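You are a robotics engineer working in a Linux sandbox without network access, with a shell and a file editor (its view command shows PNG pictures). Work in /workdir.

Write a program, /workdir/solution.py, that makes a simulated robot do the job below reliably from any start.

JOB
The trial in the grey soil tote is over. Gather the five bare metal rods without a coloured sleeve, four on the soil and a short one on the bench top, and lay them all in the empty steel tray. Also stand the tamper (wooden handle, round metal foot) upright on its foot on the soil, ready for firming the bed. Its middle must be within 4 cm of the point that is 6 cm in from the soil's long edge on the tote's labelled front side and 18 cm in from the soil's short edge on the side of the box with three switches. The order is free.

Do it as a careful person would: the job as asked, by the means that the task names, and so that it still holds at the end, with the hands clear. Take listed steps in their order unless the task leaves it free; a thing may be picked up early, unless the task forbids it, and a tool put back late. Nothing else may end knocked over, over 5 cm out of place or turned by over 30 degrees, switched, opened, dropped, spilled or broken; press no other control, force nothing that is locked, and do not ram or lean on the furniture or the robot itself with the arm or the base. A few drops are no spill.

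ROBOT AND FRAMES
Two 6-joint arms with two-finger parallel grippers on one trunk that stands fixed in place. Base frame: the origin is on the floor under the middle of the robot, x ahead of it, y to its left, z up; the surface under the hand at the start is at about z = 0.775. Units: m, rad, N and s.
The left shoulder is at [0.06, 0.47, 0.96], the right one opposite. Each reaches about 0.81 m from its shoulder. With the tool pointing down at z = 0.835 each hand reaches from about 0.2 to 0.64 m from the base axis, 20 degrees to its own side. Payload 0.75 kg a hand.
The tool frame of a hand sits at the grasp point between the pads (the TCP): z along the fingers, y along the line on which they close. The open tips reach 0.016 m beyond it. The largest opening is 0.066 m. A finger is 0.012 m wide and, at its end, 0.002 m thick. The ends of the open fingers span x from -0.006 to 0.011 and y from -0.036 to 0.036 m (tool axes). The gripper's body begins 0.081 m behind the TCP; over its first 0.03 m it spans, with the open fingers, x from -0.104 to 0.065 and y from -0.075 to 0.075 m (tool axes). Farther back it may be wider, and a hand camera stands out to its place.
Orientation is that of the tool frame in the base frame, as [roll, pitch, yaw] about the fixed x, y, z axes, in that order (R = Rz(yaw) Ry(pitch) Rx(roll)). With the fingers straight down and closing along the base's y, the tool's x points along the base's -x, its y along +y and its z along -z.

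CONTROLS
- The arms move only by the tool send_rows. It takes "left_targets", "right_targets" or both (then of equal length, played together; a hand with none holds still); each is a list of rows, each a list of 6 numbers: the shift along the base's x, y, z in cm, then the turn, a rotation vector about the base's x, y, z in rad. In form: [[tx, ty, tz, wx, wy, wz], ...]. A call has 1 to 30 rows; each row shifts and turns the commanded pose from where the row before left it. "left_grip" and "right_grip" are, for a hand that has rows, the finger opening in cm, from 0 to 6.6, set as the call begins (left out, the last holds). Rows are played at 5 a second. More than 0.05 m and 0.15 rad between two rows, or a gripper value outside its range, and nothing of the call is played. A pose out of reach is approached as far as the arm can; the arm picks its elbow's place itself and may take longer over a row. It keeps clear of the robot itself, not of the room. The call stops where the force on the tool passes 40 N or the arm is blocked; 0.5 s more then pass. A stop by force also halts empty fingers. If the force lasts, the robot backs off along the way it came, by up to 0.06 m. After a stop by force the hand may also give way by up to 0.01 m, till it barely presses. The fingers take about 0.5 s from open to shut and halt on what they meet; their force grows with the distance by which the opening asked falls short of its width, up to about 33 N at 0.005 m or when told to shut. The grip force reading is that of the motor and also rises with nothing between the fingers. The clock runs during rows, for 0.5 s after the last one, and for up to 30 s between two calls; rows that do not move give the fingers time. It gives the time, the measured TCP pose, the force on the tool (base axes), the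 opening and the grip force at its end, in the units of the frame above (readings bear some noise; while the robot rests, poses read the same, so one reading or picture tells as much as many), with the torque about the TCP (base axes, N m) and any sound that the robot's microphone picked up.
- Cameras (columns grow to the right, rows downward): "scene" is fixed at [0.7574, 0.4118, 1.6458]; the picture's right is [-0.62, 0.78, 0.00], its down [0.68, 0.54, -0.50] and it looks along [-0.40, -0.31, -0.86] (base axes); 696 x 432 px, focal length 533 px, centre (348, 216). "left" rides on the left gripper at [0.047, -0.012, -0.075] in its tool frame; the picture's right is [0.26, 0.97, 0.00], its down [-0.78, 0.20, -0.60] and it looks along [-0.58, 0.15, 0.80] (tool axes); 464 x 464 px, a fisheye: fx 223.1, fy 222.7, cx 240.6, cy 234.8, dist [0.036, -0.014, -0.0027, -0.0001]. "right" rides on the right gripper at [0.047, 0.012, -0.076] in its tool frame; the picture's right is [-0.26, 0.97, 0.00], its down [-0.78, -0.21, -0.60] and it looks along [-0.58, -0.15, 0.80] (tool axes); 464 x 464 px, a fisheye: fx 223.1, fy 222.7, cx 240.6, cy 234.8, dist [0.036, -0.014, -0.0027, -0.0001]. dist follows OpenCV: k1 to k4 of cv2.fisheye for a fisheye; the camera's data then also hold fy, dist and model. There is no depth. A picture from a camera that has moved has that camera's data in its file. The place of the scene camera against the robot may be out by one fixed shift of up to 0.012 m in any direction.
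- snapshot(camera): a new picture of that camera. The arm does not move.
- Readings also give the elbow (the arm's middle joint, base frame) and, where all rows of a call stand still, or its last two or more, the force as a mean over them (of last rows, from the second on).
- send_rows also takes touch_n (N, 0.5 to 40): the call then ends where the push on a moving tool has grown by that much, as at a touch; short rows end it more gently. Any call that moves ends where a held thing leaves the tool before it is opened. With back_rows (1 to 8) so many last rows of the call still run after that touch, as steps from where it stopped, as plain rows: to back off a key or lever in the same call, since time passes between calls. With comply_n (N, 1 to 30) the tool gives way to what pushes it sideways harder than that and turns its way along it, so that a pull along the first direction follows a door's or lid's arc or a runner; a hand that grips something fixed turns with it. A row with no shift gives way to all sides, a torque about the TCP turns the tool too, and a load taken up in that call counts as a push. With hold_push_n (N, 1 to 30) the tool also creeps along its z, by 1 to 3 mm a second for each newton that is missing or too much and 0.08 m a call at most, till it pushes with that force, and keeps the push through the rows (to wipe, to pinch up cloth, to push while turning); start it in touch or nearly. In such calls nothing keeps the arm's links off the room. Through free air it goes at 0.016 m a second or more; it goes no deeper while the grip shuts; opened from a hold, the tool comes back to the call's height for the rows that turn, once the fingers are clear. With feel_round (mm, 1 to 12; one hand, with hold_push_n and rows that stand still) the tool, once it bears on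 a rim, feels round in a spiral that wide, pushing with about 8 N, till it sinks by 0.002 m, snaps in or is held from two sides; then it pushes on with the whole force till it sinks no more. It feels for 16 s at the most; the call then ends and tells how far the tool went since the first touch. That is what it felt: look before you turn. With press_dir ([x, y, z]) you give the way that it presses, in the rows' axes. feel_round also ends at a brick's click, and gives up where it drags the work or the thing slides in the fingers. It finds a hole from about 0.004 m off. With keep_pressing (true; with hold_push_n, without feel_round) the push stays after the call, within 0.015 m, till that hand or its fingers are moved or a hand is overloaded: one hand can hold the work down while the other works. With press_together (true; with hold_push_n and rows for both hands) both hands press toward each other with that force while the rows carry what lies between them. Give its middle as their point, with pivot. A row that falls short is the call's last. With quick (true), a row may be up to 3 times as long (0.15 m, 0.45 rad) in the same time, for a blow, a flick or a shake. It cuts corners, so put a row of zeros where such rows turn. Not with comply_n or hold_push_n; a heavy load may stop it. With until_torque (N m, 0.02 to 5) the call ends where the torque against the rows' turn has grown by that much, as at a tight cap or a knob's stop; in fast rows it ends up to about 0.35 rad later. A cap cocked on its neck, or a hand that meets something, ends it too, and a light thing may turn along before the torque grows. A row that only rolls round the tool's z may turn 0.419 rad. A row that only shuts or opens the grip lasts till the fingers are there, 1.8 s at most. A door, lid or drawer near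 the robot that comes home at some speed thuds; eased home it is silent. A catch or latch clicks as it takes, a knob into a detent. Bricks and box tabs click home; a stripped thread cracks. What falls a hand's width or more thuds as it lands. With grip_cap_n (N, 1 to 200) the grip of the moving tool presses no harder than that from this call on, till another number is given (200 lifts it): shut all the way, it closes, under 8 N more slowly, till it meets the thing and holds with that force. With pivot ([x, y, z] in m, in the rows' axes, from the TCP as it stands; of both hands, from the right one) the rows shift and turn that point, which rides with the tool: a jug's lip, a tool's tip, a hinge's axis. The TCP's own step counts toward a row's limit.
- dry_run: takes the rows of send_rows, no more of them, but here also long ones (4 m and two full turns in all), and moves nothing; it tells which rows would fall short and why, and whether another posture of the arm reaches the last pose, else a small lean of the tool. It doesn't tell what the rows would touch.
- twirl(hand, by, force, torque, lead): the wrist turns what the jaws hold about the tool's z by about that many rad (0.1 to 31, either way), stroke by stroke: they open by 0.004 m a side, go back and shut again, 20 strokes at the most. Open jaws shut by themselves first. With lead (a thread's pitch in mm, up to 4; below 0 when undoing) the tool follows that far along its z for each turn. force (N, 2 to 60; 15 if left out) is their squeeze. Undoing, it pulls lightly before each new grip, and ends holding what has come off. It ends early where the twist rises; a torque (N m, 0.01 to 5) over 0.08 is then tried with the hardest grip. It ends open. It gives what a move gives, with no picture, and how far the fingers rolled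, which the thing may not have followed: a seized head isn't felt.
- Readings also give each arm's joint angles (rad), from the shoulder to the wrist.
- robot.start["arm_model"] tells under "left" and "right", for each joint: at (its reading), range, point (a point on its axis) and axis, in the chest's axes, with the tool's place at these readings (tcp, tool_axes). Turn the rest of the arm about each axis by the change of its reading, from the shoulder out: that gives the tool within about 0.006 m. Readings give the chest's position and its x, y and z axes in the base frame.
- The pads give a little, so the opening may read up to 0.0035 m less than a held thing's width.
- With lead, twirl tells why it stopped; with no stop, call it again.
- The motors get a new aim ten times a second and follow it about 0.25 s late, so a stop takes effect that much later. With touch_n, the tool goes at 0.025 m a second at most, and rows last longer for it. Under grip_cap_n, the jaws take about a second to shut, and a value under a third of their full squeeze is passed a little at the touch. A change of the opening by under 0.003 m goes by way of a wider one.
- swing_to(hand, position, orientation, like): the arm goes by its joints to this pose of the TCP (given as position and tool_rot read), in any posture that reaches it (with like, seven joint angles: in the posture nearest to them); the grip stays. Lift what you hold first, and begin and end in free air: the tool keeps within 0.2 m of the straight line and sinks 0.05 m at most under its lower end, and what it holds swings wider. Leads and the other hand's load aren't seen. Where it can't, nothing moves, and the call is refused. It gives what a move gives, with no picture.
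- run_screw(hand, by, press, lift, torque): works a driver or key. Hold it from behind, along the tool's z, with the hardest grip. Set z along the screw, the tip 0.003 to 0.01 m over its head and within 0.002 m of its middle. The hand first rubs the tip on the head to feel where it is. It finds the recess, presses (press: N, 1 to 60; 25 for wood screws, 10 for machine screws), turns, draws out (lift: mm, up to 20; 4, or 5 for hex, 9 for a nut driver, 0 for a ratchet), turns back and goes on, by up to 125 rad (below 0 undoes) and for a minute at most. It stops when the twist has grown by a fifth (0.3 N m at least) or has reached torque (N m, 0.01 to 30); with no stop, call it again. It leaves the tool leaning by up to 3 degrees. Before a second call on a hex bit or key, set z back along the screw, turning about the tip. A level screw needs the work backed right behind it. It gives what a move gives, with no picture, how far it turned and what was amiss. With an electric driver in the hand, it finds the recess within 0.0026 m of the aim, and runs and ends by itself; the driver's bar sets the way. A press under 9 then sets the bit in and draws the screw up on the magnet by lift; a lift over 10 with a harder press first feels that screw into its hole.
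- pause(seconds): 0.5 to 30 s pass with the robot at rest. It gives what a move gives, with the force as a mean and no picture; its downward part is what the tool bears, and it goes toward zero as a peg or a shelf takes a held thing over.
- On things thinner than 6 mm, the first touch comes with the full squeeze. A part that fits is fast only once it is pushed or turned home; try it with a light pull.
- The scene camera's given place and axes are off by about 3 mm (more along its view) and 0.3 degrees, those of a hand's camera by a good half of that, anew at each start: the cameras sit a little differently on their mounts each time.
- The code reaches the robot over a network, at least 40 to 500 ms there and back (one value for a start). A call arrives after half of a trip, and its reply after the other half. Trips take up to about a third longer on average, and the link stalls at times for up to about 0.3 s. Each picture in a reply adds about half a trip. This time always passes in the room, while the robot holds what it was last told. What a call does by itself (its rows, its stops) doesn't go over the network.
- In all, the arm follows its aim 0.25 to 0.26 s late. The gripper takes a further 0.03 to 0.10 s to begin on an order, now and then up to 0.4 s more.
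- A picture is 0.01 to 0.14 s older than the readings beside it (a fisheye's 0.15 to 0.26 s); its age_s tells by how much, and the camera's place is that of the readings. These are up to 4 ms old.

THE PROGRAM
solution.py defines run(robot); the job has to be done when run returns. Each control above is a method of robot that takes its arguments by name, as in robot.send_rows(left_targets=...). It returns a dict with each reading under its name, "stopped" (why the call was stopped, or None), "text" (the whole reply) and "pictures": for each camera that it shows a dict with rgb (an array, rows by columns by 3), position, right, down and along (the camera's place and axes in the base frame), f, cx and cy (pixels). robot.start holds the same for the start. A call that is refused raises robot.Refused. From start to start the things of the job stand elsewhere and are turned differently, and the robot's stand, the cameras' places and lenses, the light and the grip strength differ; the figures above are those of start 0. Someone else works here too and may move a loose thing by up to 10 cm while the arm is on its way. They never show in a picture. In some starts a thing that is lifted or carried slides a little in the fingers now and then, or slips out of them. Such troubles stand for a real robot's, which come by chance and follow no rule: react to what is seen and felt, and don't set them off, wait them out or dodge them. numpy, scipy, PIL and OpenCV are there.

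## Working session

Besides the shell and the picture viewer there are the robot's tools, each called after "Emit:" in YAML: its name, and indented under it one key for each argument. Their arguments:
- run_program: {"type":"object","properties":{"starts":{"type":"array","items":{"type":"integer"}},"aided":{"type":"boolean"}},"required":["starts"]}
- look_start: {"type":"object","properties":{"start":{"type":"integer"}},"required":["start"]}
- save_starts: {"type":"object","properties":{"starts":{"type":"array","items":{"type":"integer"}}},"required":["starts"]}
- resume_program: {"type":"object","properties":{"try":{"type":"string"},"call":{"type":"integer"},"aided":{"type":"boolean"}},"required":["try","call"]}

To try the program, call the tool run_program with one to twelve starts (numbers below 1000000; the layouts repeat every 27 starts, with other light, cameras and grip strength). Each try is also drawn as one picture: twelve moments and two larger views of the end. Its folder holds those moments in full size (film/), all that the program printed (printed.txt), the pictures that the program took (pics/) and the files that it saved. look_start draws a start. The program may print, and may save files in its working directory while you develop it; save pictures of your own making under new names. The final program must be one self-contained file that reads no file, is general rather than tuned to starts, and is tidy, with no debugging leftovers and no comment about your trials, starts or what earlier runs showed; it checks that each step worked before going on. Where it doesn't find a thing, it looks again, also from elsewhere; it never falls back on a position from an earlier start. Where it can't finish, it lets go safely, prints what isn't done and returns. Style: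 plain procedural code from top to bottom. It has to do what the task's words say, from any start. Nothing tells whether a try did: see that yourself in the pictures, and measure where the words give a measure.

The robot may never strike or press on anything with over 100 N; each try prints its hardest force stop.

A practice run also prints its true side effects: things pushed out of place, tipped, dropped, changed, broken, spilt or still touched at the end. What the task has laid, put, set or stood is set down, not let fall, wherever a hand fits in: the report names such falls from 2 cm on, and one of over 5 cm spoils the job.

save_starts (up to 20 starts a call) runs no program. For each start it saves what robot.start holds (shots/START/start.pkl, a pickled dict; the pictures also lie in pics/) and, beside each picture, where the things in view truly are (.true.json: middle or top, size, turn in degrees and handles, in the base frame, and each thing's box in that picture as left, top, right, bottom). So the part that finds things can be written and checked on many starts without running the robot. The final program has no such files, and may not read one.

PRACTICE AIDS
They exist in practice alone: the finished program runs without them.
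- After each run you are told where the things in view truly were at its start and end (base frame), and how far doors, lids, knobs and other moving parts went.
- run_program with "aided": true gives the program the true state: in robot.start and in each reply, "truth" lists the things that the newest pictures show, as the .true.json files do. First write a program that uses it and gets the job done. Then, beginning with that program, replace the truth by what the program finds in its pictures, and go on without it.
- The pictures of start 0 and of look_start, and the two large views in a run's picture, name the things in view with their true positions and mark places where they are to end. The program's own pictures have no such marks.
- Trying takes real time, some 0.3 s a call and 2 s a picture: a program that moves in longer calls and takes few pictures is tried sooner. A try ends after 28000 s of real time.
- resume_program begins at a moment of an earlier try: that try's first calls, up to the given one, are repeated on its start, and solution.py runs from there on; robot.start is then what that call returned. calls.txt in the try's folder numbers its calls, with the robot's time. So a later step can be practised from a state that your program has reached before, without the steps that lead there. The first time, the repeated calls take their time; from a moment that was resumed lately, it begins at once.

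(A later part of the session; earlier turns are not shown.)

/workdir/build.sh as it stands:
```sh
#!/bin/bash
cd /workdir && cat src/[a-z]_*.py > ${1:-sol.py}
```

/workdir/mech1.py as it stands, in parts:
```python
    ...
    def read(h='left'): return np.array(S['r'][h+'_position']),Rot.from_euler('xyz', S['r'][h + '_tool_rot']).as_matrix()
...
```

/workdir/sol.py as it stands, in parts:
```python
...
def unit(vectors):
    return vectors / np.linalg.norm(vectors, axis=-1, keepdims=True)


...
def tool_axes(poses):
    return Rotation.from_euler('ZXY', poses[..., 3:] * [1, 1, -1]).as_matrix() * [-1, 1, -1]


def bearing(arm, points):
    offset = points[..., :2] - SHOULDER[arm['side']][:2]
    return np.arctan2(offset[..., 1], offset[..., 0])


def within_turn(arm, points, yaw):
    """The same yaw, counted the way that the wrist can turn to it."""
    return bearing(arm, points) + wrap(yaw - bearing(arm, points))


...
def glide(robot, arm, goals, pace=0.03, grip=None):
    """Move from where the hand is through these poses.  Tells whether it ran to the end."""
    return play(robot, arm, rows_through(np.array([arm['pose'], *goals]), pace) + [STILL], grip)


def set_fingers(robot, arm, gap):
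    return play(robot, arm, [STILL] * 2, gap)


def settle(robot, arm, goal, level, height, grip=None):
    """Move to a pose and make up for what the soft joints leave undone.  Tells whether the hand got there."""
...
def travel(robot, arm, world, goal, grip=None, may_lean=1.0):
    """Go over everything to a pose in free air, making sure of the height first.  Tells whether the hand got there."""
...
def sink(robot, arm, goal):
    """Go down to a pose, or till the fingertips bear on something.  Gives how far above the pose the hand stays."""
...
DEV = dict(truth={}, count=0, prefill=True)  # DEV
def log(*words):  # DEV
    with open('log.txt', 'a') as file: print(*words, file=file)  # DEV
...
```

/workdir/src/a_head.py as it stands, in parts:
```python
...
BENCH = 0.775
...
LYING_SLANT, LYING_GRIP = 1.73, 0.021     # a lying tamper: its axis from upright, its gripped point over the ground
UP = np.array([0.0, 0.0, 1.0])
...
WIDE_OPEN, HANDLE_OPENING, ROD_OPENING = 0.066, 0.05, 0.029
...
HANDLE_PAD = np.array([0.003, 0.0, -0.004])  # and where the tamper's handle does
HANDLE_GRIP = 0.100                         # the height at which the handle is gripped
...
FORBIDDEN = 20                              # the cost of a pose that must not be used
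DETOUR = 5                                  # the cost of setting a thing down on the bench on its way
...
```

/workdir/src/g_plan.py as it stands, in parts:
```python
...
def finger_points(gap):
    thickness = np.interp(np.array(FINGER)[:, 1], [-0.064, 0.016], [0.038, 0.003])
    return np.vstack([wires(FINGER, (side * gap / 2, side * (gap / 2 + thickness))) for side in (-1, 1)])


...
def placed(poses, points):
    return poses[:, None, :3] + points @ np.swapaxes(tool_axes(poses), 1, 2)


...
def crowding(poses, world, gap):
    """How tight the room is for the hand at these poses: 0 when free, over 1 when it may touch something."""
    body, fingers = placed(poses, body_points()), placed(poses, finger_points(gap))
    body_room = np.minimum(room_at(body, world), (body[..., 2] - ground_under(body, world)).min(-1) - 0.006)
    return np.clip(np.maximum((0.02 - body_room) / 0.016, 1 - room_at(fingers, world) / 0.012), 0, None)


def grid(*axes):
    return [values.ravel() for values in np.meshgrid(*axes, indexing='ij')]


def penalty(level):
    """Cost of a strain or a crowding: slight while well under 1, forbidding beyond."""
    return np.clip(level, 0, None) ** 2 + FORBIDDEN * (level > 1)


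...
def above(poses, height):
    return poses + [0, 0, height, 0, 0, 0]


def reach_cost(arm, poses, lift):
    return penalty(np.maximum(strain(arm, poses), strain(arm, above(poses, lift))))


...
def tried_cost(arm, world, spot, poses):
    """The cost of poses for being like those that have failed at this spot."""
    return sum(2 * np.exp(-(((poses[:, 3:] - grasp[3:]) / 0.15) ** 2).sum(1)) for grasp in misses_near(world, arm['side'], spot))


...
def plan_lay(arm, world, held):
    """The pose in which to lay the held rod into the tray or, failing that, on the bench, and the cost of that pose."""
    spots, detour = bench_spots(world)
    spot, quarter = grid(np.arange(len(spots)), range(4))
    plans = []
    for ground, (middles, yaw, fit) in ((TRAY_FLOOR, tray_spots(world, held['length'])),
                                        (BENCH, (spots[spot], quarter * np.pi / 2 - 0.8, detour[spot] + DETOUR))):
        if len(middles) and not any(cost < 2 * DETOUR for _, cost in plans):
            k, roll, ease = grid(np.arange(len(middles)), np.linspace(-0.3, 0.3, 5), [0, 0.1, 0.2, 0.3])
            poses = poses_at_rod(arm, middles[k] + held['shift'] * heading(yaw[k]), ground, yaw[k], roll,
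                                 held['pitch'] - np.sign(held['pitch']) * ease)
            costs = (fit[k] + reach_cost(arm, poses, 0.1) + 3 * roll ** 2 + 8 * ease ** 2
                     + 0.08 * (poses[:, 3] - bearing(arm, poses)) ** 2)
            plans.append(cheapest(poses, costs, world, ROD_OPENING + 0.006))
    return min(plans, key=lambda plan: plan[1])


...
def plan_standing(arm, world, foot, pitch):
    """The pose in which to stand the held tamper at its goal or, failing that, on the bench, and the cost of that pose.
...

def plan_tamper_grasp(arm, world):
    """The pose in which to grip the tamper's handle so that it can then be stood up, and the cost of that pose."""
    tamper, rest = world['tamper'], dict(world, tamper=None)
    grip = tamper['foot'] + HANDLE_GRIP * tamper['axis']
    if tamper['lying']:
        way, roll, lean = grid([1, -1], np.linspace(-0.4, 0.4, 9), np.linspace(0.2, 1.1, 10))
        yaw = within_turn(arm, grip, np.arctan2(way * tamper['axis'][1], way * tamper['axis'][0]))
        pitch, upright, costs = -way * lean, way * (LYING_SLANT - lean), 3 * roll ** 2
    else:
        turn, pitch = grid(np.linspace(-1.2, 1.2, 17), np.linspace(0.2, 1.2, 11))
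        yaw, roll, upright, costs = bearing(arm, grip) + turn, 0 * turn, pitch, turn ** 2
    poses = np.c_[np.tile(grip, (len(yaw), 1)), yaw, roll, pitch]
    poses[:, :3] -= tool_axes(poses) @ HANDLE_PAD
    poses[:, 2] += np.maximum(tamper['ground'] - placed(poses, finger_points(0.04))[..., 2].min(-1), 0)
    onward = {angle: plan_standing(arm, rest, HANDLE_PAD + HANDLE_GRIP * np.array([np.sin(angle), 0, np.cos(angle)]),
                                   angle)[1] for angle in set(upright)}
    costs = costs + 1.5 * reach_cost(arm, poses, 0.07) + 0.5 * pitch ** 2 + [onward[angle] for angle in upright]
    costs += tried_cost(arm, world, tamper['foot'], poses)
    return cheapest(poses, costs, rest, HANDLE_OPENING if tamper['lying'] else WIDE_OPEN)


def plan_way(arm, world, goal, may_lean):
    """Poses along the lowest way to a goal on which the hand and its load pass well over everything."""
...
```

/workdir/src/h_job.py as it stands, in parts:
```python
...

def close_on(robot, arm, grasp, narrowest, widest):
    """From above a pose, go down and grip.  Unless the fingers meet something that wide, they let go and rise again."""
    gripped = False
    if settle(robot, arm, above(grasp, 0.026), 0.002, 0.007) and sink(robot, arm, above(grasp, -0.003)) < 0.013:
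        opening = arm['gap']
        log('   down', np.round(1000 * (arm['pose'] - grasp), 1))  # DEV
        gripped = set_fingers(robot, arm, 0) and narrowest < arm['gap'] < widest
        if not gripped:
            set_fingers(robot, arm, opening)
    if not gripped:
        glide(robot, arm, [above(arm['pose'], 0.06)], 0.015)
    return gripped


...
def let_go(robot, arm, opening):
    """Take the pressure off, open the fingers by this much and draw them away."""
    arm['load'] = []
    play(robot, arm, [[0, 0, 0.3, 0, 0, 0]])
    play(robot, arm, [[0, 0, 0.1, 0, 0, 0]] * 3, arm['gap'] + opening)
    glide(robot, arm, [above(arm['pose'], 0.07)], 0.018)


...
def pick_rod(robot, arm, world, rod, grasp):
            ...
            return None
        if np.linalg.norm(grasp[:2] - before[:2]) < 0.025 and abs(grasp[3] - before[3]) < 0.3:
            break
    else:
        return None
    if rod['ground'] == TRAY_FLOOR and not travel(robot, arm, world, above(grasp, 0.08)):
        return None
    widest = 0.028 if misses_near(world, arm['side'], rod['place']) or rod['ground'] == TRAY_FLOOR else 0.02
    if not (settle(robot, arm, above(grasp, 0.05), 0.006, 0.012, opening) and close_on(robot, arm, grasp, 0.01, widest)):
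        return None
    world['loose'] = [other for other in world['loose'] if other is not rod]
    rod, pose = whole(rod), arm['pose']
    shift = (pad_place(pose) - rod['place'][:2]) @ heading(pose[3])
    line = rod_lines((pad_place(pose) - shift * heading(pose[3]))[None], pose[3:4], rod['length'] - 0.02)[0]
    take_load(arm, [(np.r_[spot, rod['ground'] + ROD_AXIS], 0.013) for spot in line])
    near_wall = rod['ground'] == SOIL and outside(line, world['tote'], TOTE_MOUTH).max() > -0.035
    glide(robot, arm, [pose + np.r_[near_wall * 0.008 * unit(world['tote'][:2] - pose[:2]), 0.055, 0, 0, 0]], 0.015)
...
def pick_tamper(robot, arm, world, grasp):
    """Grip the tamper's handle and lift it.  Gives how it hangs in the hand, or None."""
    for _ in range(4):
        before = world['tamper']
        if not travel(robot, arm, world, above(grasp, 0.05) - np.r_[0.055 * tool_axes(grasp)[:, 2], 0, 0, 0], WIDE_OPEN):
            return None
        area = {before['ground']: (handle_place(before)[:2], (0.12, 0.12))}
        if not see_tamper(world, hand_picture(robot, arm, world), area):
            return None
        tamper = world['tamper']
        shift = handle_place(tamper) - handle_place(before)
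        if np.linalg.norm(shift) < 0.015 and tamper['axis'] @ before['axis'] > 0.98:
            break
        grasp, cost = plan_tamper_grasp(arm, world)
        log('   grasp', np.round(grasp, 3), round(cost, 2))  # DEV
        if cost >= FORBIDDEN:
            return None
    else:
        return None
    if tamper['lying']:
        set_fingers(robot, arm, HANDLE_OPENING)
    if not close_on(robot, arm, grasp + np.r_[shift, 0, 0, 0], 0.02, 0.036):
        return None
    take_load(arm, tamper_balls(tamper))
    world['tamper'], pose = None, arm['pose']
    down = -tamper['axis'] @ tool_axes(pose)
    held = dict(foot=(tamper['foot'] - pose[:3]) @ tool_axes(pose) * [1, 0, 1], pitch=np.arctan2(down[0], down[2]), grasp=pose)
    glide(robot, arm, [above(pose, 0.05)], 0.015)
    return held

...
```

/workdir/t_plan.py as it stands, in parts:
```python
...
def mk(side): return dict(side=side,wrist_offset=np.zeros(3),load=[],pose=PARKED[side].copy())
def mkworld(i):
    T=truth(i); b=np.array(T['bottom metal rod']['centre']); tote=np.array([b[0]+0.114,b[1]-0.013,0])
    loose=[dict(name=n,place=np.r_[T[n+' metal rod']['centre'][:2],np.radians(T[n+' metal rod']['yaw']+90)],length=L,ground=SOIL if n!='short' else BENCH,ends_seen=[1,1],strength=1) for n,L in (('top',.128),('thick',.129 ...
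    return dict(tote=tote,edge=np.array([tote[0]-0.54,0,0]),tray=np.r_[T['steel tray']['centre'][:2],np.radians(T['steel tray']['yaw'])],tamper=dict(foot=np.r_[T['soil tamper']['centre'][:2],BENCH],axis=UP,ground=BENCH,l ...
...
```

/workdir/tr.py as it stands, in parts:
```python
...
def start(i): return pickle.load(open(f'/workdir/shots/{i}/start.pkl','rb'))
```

```bash
cd /workdir && cut -c1-200 runs/017_start16/log.txt | head -40; echo; cut -c1-200 runs/018_start14/log.txt
```

```text
          TRUE top metal rod [375. 376. 789. -93.  88.]
          TRUE thick metal rod [368. 325. 791. -93.  88.]
          TRUE long metal rod [370. 272. 791.  89.  88.]
          TRUE bottom metal rod [371. 214. 789.  91.  88.]
          TRUE short metal rod [371. 179. 789.  97.  90.]
          TRUE soil tamper [ 222. -200.  801.  166.   99.]
  291.0 r n17 [ 272 -543 1076] [ 0  1 -2] L0.391 F [-3  2 -8] g66.3   
  292.0 l n2 [ 269  580 1080] [0 0 0] L0.397 F [-6 -2 -5] g65.6   
   tote [0.741 0.096 0.   ] 0.57
   tray [0.368 0.256 1.578] 0.95
   tray [ 0.368  0.256 -1.564] 0.96
   tamper ([ 228. -137.  812.] [-0.13 -0.98 -0.16]) 0.775 0.51
   in tray ['(367 327 177 L125 w0 s0.86 yy g0.778)', '(381 273 0 L125 w0 s0.80 yy g0.778)', '(375 215 0 L125 w0 s0.79 yy g0.778)', '(369 378 177 L125 w0 s0.76 yy g0.778)', '(368 181 0 L125 w0 s0.76 yy
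STEP right tamper [ 0.214 -0.237  0.799 -1.7   -0.4   -0.2  ] 6.79
  301.8 r n17 [ 235 -254  908] [-97 -24 -10] L0.328 F [4 0 7] g66.3   
      look1 off [ 0.8 -7.4 -3.1] slack [-1.7  1.2 -0.3] (25, 29) 
   tamper ([ 216. -161.  812.] [-0.03 -0.99 -0.16]) 0.775 0.4
SURVEY
  307.0 r n16 [ 270 -547 1070] [-1  0 -5] L0.389 F [-2  3 -9] g66.3   
  307.9 r n2 [ 270 -551 1078] [ 0  0 -1] L0.390 F [ 1 -1 -5] g66.3   
   tray [ 0.368  0.255 -1.562] 0.96
   tamper ([ 228. -137.  812.] [-0.13 -0.98 -0.16]) 0.775 0.51
   in tray ['(368 326 177 L125 w0 s0.86 yy g0.778)', '(374 215 0 L125 w0 s0.79 yy g0.778)', '(381 273 0 L125 w0 s0.79 yy g0.778)', '(369 378 177 L125 w0 s0.77 yy g0.778)', '(368 181 0 L125 w0 s0.76 yy
STEP right tamper [ 0.215 -0.231  0.801  1.442  0.4    0.3  ] 10.19
  314.1 r n15 [ 232 -251  902] [84 25 18] L0.306 F [11  8 -1] g66.3   
      look2 off [-1.9 -6.7 -5. ] slack [-3.5  1.5  0.3] (55, 61) 
   tamper ([ 231. -137.  812.] [-0.2  -0.97 -0.16]) 0.775 0.48
  316.7 r n2 [ 230 -251  900] [84 24 17] L0.305 F [11  7 -1] g50.2   
  318.5 r n6 [ 212 -230  834] [84 22 19] L0.274 F [4 1 7] g50.2   
          TRUE soil tamper [ 219. -200.  801.  165.   99.]
  319.6 r n5 [ 211 -230  818] [84 22 19] L0.273 F [2 0 7] g50.2   
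          TRUE soil tamper [ 189. -177.  735.  102.  161.]
  320.4 r n4 [ 211 -230  818] [84 23 19] L0.273 F [ 2 -1  6] g50.2   
  322.1 r n6 [ 205 -234  868] [82 23 16] L0.283 F [ -1   1 -11] g50.2   
SURVEY
  323.3 r n3 [ 208 -234  899] [81 25  7] L0.323 F [-5 -5 -6] g50.2   
  326.9 r n15 [ 269 -543 1084] [-1 -3  1] L0.389 F [-6  3 -6] g50.2   
  327.8 r n2 [ 270 -550 1081] [-1  0  0] L0.392 F [ -8   5 -10] g66.2   
   tray [ 0.368  0.256 -1.564] 0.96
   tamper ([540. 150. 885.] [ 0.99 -0.05 -0.16]) 0.848 0.28

          TRUE top metal rod [266. 176. 789.  19.  88.]
          TRUE thick metal rod [333. 183. 791.   4.  88.]
          TRUE long metal rod [382. 190. 790.   4.  88.]
          TRUE bottom metal rod [432. 195. 789.   4.  88.]
          TRUE short metal rod [ 384. -452.  785.  -93.   90.]
          TRUE soil tamper [211. -15. 794. -89. 105.]
  237.3 r n2 [ 271 -550 1081] [0 0 0] L0.393 F [ 7 -4  8] g65.9   
  238.3 l n2 [ 273  582 1084] [0 0 0] L0.403 F [3 4 8] g65.9   
   tote [0.743 0.099 0.   ] 0.43
   tray [0.391 0.193 0.088] 0.73
   tray [0.391 0.192 0.085] 0.75
   tamper ([236. -67. 812.] [-0.39  0.91 -0.16]) 0.775 0.7
   in tray ['(334 194 93 L125 w0 s0.85 yy g0.778)', '(433 201 93 L125 w0 s0.76 yy g0.778)', '(383 203 93 L125 w0 s0.76 yy g0.778)', '(267 196 99 L125 w0 s0.66 yy g0.778)'] [True, True, True, True]
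  246.2 l n14 [ 429  196 1045] [ 0  1 -6] L0.556 F [-20  15 -11] g65.9   
          TRUE steel tray [ 389.  187.  787. -175.    0.]
      look1 off [4.  3.4 0.1] slack [ 0.6 -1.8  1.1] (218, 224) 
   in tray ['(335 188 93 L125 w0 s0.91 yy g0.778)', '(434 193 96 L125 w0 s0.88 yy g0.778)', '(385 183 96 L125 w0 s0.88 yy g0.778)', '(270 168 99 L125 w0 s0.76 yy g0.778)'] [True, True, True, True]
  252.4 l n15 [ 518  287 1049] [86 -1 -7] L0.565 F [-25   8 -12] g65.9   
          TRUE soil probe [610. 550. 785.   0.   0.]
      look2 off [ 2.8  7.8 -0. ] slack [ 0.4 -1.7  0.9] (208, 210) 
   in tray ['(384 182 93 L125 w0 s0.89 yy g0.778)', '(434 193 96 L125 w0 s0.89 yy g0.778)', '(333 190 93 L125 w0 s0.88 yy g0.778)', '(269 159 93 L125 w0 s0.75 yy g0.778)'] [True, True, True, True]
  257.4 l n10 [ 364   71 1050] [86  0 -6] L0.574 F [-17  22 -13] g65.9   
      look3 off [0.9 4.3 0.8] slack [ 0.5 -1.9  1. ] (159, 174) 
   in tray ['(336 184 93 L125 w0 s0.93 yy g0.778)', '(385 182 96 L125 w0 s0.91 yy g0.778)', '(268 190 96 L125 w0 s0.87 yy g0.778)'] [True, False, True, True]
  263.5 l n15 [ 436  396 1043] [ 0  1 -5] L0.496 F [11 -4  2] g65.9   
      look4 off [4.8 4.7 0.5] slack [ 0.8 -1.8  1.1] (241, 242) 
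   in tray ['(334 218 90 L125 w0 s0.88 yy g0.778)', '(385 174 96 L125 w0 s0.87 yy g0.778)', '(435 184 93 L125 w0 s0.85 yy g0.778)', '(471 124 6 L125 w0 s0.42 yy g0.778)'] [True, True, True, False]
  268.1 l n7 [ 314  537 1078] [ 0  1 -1] L0.414 F [13  2  6] g65.9   
  269.3 l n3 [ 269  581 1082] [0 0 0] L0.399 F [12  5  7] g65.9   
  272.1 r n11 [ 430 -252 1047] [ 0 -1 -6] L0.532 F [-17  -9 -10] g65.9   
          TRUE rod rack [ 740. -430.  796.  -90.    0.]
      look5 off [ 6.4  7.1 -2.2] slack [-3.4  0.9 -2.6] (96, 96) 
   rod (386 -448 -3 L112 w13 s0.99 yy g0.775)
STEP right (386 -448 -3 L112 w13 s0.99 yy g0.775) [ 0.395 -0.448  0.791 -0.06  -0.     0.   ] 5.02
  278.3 r n9 [ 395 -447  884] [-1  1 -3] L0.357 F [12  1  0] g65.9   
      look6 off [ 6.4  7.1 -2.2] slack [-3.4  0.9 -2.6] 0 NOT LOCATED
   again ['(389 -445 -3 L116 w15 s0.99 yy g0.775)', '(471 -479 91 L104 w10 s0.92 nn g0.775)']
   grasp [ 0.398 -0.446  0.791 -0.044 -0.     0.   ] 0.02 (389 -445 -3 L116 w15 s0.99 yy g0.775)
  281.3 r n4 [ 400 -447  849] [-2  0  2] L0.338 F [ 4 -2  6] g36.3   
          TRUE weighing cup [ 780. -660.  815.  -90.    0.]
  282.4 r n3 [ 398 -446  818] [-2  0  0] L0.333 F [ 3 -1  7] g36.3   
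  284.0 r n5 [ 399 -446  789] [-3  0  0] L0.332 F [ 4 -2 13] g36.2   
   down [ 1.  -0.2 -2.   0.1 -0.9 -2.3]
  285.2 r n2 [ 399 -446  789] [-3  0  0] L0.332 F [ 0 -1 14] g14.3   
  286.8 r n5 [ 390 -446  827] [-3 -1 -3] L0.337 F [ -1  -1 -12] g15.0   
          TRUE short metal rod [ 376. -453.  824.  -97.   88.]
          TRUE soil tamper [210. -15. 794. -86. 105.]
  287.9 r n2 [ 391 -446  848] [-3 -1 -2] L0.343 F [  1  -1 -11] g15.0   
          TRUE short metal rod [ 377. -453.  845.  -97.   88.]
  292.7 r n21 [ 339   -4 1006] [3 5 2] L0.571 F [-12 -19  -6] g15.0   
          TRUE short metal rod [328. -12. 998. -84.  92.]
  293.9 r n3 [ 332    2 1000] [ 4  1 -6] L0.593 F [-17 -28 -12] g15.0   
          TRUE short metal rod [320.  -7. 993. -95.  85.]
      look7 off [ 6.6  6.7 -3.5] slack [-3.5  0.8 -2.7] (46, 55) 
   tray [0.39  0.196 0.087] 0.43
   lay [0.335 0.144 0.799 0.087 0.3   0.3  ] 8.81
  298.6 r n12 [335 140 871] [ 8 17 18] L0.588 F [-13 -32  -3] g15.0   
          TRUE short metal rod [324. 135. 863. -38. 107.]
  299.9 r n4 [335 146 835] [ 6 17 18] L0.587 F [3 6 5] g15.0   
          TRUE short metal rod [324. 141. 827. -38. 107.]
  303.9 r n17 [337 149 821] [ 6 18 19] L0.586 F [ 4 10 11] g14.9 HP  
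          TRUE top metal rod [265. 176. 789.  15.  88.]
          TRUE thick metal rod [320. 180. 791.  28.  90.]
          TRUE short metal rod [326. 143. 814. -49.  99.]
  307.1 r n13 [337 149 821] [ 6 18 19] L0.586 F [ -4 -10   9] g14.9 HP  
   down [ 2.4  4.6 21.4 18.6 19.3 25. ]
  308.7 r n5 [331 142 836] [ 5 16 17] L0.590 F [ -5 -13  -5] g14.9   
          TRUE top metal rod [263. 176. 789.  11.  88.]
          TRUE short metal rod [320. 136. 829. -61.  97.]
  310.0 r n3 [332 144 865] [ 6 24 19] L0.568 F [12 32 -4] g14.9   
          TRUE short metal rod [320. 140. 857. -31.  99.]
  312.8 r n11 [ 319  -24 1042] [ 1  3 -3] L0.577 F [10 16  1] g14.9   
          TRUE short metal rod [ 308.  -32. 1036. -112.   78.]
  313.8 r n2 [ 315  -34 1039] [ 5  1 -5] L0.576 F [ 4 10  1] g14.9   
          TRUE short metal rod [ 303.  -43. 1034. -110.   76.]
      look8 off [ 6.5  5.6 -5.1] slack [-3.4  0.8 -2.5] (34, 47) 
   tray [0.391 0.196 0.09 ] 0.44
   lay [0.335 0.143 0.799 0.09  0.3   0.3  ] 8.86
  318.7 r n13 [334 136 881] [ 9 18 19] L0.581 F [-12 -30  -3] g14.9   
          TRUE short metal rod [323. 131. 874. -41.  99.]
  320.1 r n4 [335 143 828] [ 5 17 17] L0.587 F [-13 -31   0] g14.9   
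          TRUE short metal rod [324. 139. 822. -52.  98.]
  323.6 r n15 [337 147 817] [ 6 18 18] L0.586 F [-2 -8  9] g14.9 HP  
          TRUE thick metal rod [324. 183. 791.  30.  90.]
          TRUE short metal rod [326. 143. 810. -58.  96.]
  326.4 r n11 [338 148 816] [ 6 18 18] L0.586 F [1 0 9] g14.9 HP  
   down [ 3.2  4.5 17.2  9.4 22.1 19.8]
  327.2 r n1 [338 148 816] [ 6 18 18] L0.586 F [-1 -6  8] g14.9   
  328.3 r n3 [335 145 807] [ 6 17 18] L0.586 F [1 2 2] g34.6   
          TRUE top metal rod [257. 175. 789.   9.  88.]
          TRUE short metal rod [324. 140. 805.   8. 108.]
  329.9 r n5 [333 141 849] [ 4 15 16] L0.595 F [-3 -7 -7] g34.5   
          TRUE short metal rod [324. 139. 805.  11. 107.]
  331.1 r n3 [334 144 874] [ 6 24 22] L0.568 F [13 31 -3] g34.5   
          TRUE soil tamper [209. -15. 794. -83. 106.]
  334.8 r n15 [ 324   19 1028] [-89   8  -7] L0.577 F [-2 -1 -8] g34.5   
  335.9 r n3 [ 321   10 1042] [-87   1  -8] L0.585 F [-16 -24 -12] g65.5   
  337.1 r n3 [ 323   11 1020] [-86   0  -5] L0.585 F [-16 -26 -11] g65.5   
      look9 off [ 5.4  1.8 -6.3] slack [-3.2  1.6 -2.6] (113, 133) 
   tray [0.391 0.192 0.082] 0.5
   in tray ['(345 169 141 L125 w0 s0.75 yy g0.778)', '(324 150 9 L125 w0 s0.56 yy g0.778)', '(438 163 90 L125 w0 s0.49 yy g0.778)'] [False, True, False, False, True]
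SURVEY
  344.9 r n17 [ 281 -467 1074] [-12  -4  -6] L0.397 F [12  2  5] g65.5   
  346.2 r n4 [ 265 -552 1080] [ 0  2 -1] L0.391 F [ -8   5 -10] g65.5   
   tray [0.392 0.192 0.09 ] 0.75
   tamper ([234. -69. 812.] [-0.37  0.92 -0.16]) 0.775 0.7
   in tray ['(434 194 93 L125 w0 s0.78 yy g0.778)', '(325 192 120 L125 w0 s0.73 yy g0.778)', '(383 208 96 L125 w0 s0.72 yy g0.778)', '(265 163 90 L125 w0 s0.43 yy g0.778)', '(322 154 18 L125 w0 s0.38 
```

View /workdir/runs/018_start14/film.png

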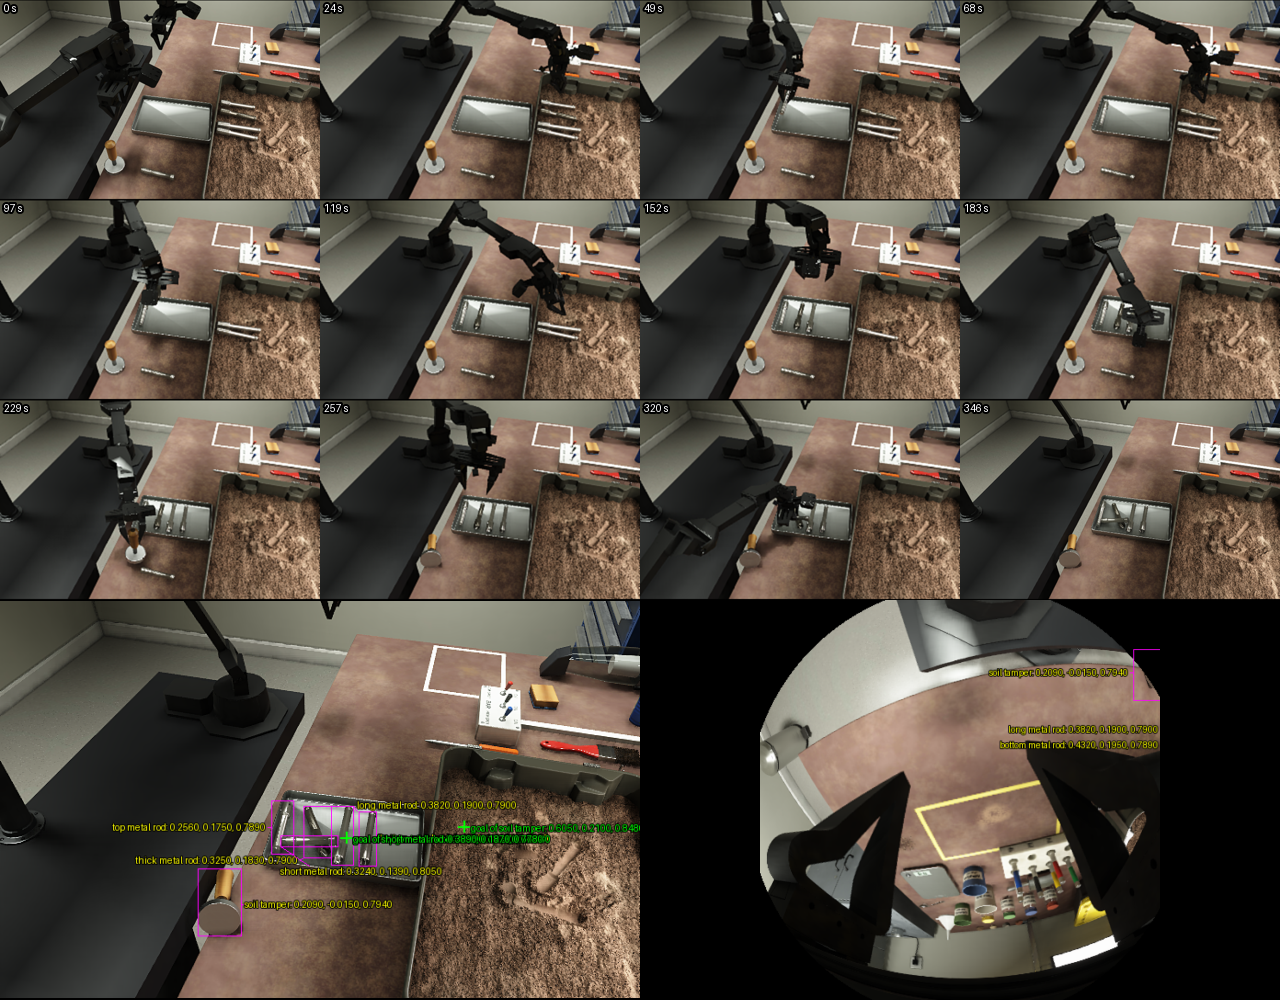

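```bash
cd /workdir && cat > ed.py <<'EOF'
def sub(path, old, new):
    path='/workdir/src/'+path
    s=open(path).read(); assert s.count(old)==1, (path, s.count(old), old); open(path,'w').write(s.replace(old,new))
def swap_def(path, name, new):
    import re
    path='/workdir/src/'+path
    s=open(path).read()
    m=re.search(r'^def '+name+r'\(.*?(?=^\n\n(?:def |# ---)|\Z)', s, re.S|re.M); assert m, name
    open(path,'w').write(s[:m.start()]+new.strip('\n')+'\n'+s[m.end():])
EOF
python - <<'EOF'
import sys; sys.path.insert(0,'/workdir')
from ed import *
sub('g_plan.py', '''def reach_cost(''', '''def drawn_back(pose, height):
    """The pose this much higher from which the open fingers come down without sweeping along the line they close on."""
    closing = tool_axes(pose)[:, 1]
    way = UP - closing[2] * closing
    return pose + np.r_[height * way / way[2], 0, 0, 0]


def reach_cost(''')
sub('g_plan.py', "detour[spot] + DETOUR))):\n        if len(middles) and not any(cost < 2 * DETOUR for _, cost in plans):",
 "detour[spot] + regrip))):\n        if len(middles) and not any(cost < DETOUR + regrip for _, cost in plans):")
sub('g_plan.py', "    plans = []\n    for ground, (middles", "    plans, regrip = [], DETOUR * (arm['side'] == 'left')\n    for ground, (middles")
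swap_def('g_plan.py', 'plan_tamper_grasp', '''
def plan_tamper_grasp(arm, world):
    """The pose in which to grip the tamper's handle so that it can then be stood up, and the cost of that pose."""
    tamper, rest = world['tamper'], dict(world, tamper=None)
    if tamper['lying']:
        way, height, roll, lean = grid([1, -1], HANDLE_GRIP - np.array([0, 0.017, 0.034]), np.linspace(-0.4, 0.4, 9),
                                       np.linspace(0.2, 1.1, 10))
        yaw = within_turn(arm, tamper['foot'], np.arctan2(way * tamper['axis'][1], way * tamper['axis'][0]))
        pitch, upright, costs = -way * lean, way * (LYING_SLANT - lean), 3 * roll ** 2
    else:
        height, turn, pitch = grid([HANDLE_GRIP], np.linspace(-1.2, 1.2, 17), np.linspace(0.2, 1.2, 11))
        yaw, roll, upright, costs = bearing(arm, tamper['foot']) + turn, 0 * turn, pitch, turn ** 2
    poses = np.c_[tamper['foot'] + height[:, None] * tamper['axis'], yaw, roll, pitch]
    poses[:, :3] -= tool_axes(poses) @ HANDLE_PAD
    poses[:, 2] += np.maximum(tamper['ground'] - placed(poses, finger_points(0.04))[..., 2].min(-1), 0)
    costs = (costs + 1.5 * reach_cost(arm, poses, 0.07) + 0.5 * pitch ** 2 + tried_cost(arm, world, tamper['foot'], poses)
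             + penalty(crowding(poses, rest, HANDLE_OPENING if tamper['lying'] else WIDE_OPEN)))
    for length, angle in set(zip(height[costs < FORBIDDEN], upright[costs < FORBIDDEN])):
        foot = HANDLE_PAD + length * np.array([np.sin(angle), 0, np.cos(angle)])
        costs[(height == length) & (upright == angle)] += plan_standing(arm, rest, foot, angle)[1]
    return poses[np.argmin(costs)], costs.min()
''')
swap_def('h_job.py', 'close_on', '''
def close_on(robot, arm, grasp, hover, narrowest, widest):
    """From above a pose, go down and grip.  Unless the fingers meet something that wide, they let go and rise again."""
    gripped = False
    if settle(robot, arm, drawn_back(grasp, hover), 0.002, 0.007) and sink(robot, arm, drawn_back(grasp, -0.003)) < 0.013:
        opening = arm['gap']
        log('   down', np.round(1000 * (arm['pose'] - grasp), 1))  # DEV
        gripped = set_fingers(robot, arm, 0) and narrowest < arm['gap'] < widest
        if not gripped:
            set_fingers(robot, arm, opening)
    if not gripped:
        glide(robot, arm, [drawn_back(arm['pose'], 0.06)], 0.015)
    return gripped
''')
sub('h_job.py', "    glide(robot, arm, [above(arm['pose'], 0.07)], 0.018)\n", "    glide(robot, arm, [drawn_back(arm['pose'], 0.07)], 0.018)\n")
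sub('h_job.py', "settle(robot, arm, above(grasp, 0.05), 0.006, 0.012, opening) and close_on(robot, arm, grasp, 0.01, widest)):",
 "settle(robot, arm, drawn_back(grasp, 0.05), 0.006, 0.012, opening)\n            and close_on(robot, arm, grasp, 0.026, 0.01, widest)):")
sub('h_job.py', "grasp + np.r_[shift, 0, 0, 0], 0.02, 0.036)", "grasp + np.r_[shift, 0, 0, 0], 0.036, 0.02, 0.036)")
sub('h_job.py', """        if not travel(robot, arm, world, above(grasp, 0.05) - np.r_[0.055 * tool_axes(grasp)[:, 2], 0, 0, 0], WIDE_OPEN):
""", """        standoff = drawn_back(grasp, 0.09 if before['lying'] else 0.05) - np.r_[0.055 * tool_axes(grasp)[:, 2], 0, 0, 0]
        if not travel(robot, arm, world, standoff, WIDE_OPEN):
""")
EOF
./build.sh && cat > t_ly.py <<'EOF'
from t_plan import *
w=mkworld(16); w['loose']=[]
for foot,axis in (([.228,-.140,.812],[-0.13,-0.98,-0.16]),([.236,-.067,.812],[-0.39,0.91,-0.16]),([.35,-.067,.812],[-0.39,0.91,-0.16]),([.35,-.067,.812],[0.9,0.1,-0.16]),([.4,-.067,.812],[-0.9,0.1,-0.16]),([.4,-.0,.812],[0,-1,-0.16])):
    w['tamper']=dict(foot=np.array(foot),axis=unit(np.array(axis)),ground=BENCH,lying=True)
    for s in ('left','right'):
        t=time.time(); print(s,plan_tamper_grasp(mk(s),w), '%.1fs'%(time.time()-t))
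EOF
python t_ly.py; python t_plan.py 0 8 13
```

```text
left (array([ 0.22, -0.2 ,  0.8 ,  1.44,  0.2 ,  0.2 ]), np.float64(83.14508759319502)) 0.0s
right (array([ 0.22, -0.22,  0.8 , -1.7 , -0.4 , -0.2 ]), np.float64(6.3575381041880386)) 1.0s
left (array([ 0.21, -0.01,  0.8 , -1.17, -0.4 ,  0.2 ]), np.float64(22.085914549464103)) 0.0s
right (array([ 0.21, -0.01,  0.8 , -1.17, -0.4 ,  0.2 ]), np.float64(22.150464830978446)) 0.0s
left (array([ 0.31,  0.02,  0.8 ,  1.98,  0.3 , -0.5 ]), np.float64(0.5458943520929574)) 1.2s
right (array([ 0.32,  0.01,  0.79,  1.98, -0.1 , -0.2 ]), np.float64(5.34564686550376)) 1.4s
left (array([ 0.41, -0.06,  0.8 , -3.03,  0.4 ,  0.2 ]), np.float64(32.22607251364221)) 0.0s
right (array([ 0.43, -0.06,  0.8 ,  3.25, -0.3 ,  0.4 ]), np.float64(7.401660692138475)) 0.7s
left (array([ 0.3 , -0.06,  0.79, -3.25,  0.  , -0.2 ]), np.float64(0.25022850025590504)) 1.2s
right (array([ 0.3 , -0.06,  0.79,  3.03,  0.  , -0.2 ]), np.float64(5.302840174313198)) 1.5s
left (array([ 0.4 , -0.06,  0.8 ,  1.57, -0.4 ,  0.2 ]), np.float64(38.40626342299826)) 0.0s
right (array([ 0.4 , -0.1 ,  0.79, -1.57,  0.  , -0.4 ]), np.float64(5.301760245115342)) 1.7s
0  | top l c0.2 >-95 y20 c0.2 | thi l c0.4 >-48 y19 c0.3 | lon l c0.6 >0 y20 c0.6 | bot l c0.9 >48 y19 c0.8 | sho l c0.6 r-0.27 p0.30 L0.562 >96 y20 c0.9 | TAM l p0.5 c0.1 L0.549>0.562  3s
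8  | top l c0.2 >-99 y-6 c0.1 | thi l c0.4 >-47 y-186 c0.9 | lon l c0.6 >0 y-186 c1.1 | bot l c0.9 >47 y-186 c1.1 | sho l c0.6 r-0.27 p0.30 L0.562 >96 y-6 c0.9 | TAM l p0.8 c0.5 L0.568>0.522  3s
13  | top l c0.2 >-48 y31 c0.4 | thi l c0.4 >-96 y31 c0.1 | lon l c0.6 >0 y31 c0.6 | bot l c0.9 >48 y-148 c0.9 | TAM l p0.5 c0.1 L0.470>0.562  | sho l c0.6 r-0.27 p0.30 L0.562 >96 y31 c0.9 5s
```

```bash
cd /workdir && cp sol.py solution.py
```

```text
(no output)
```

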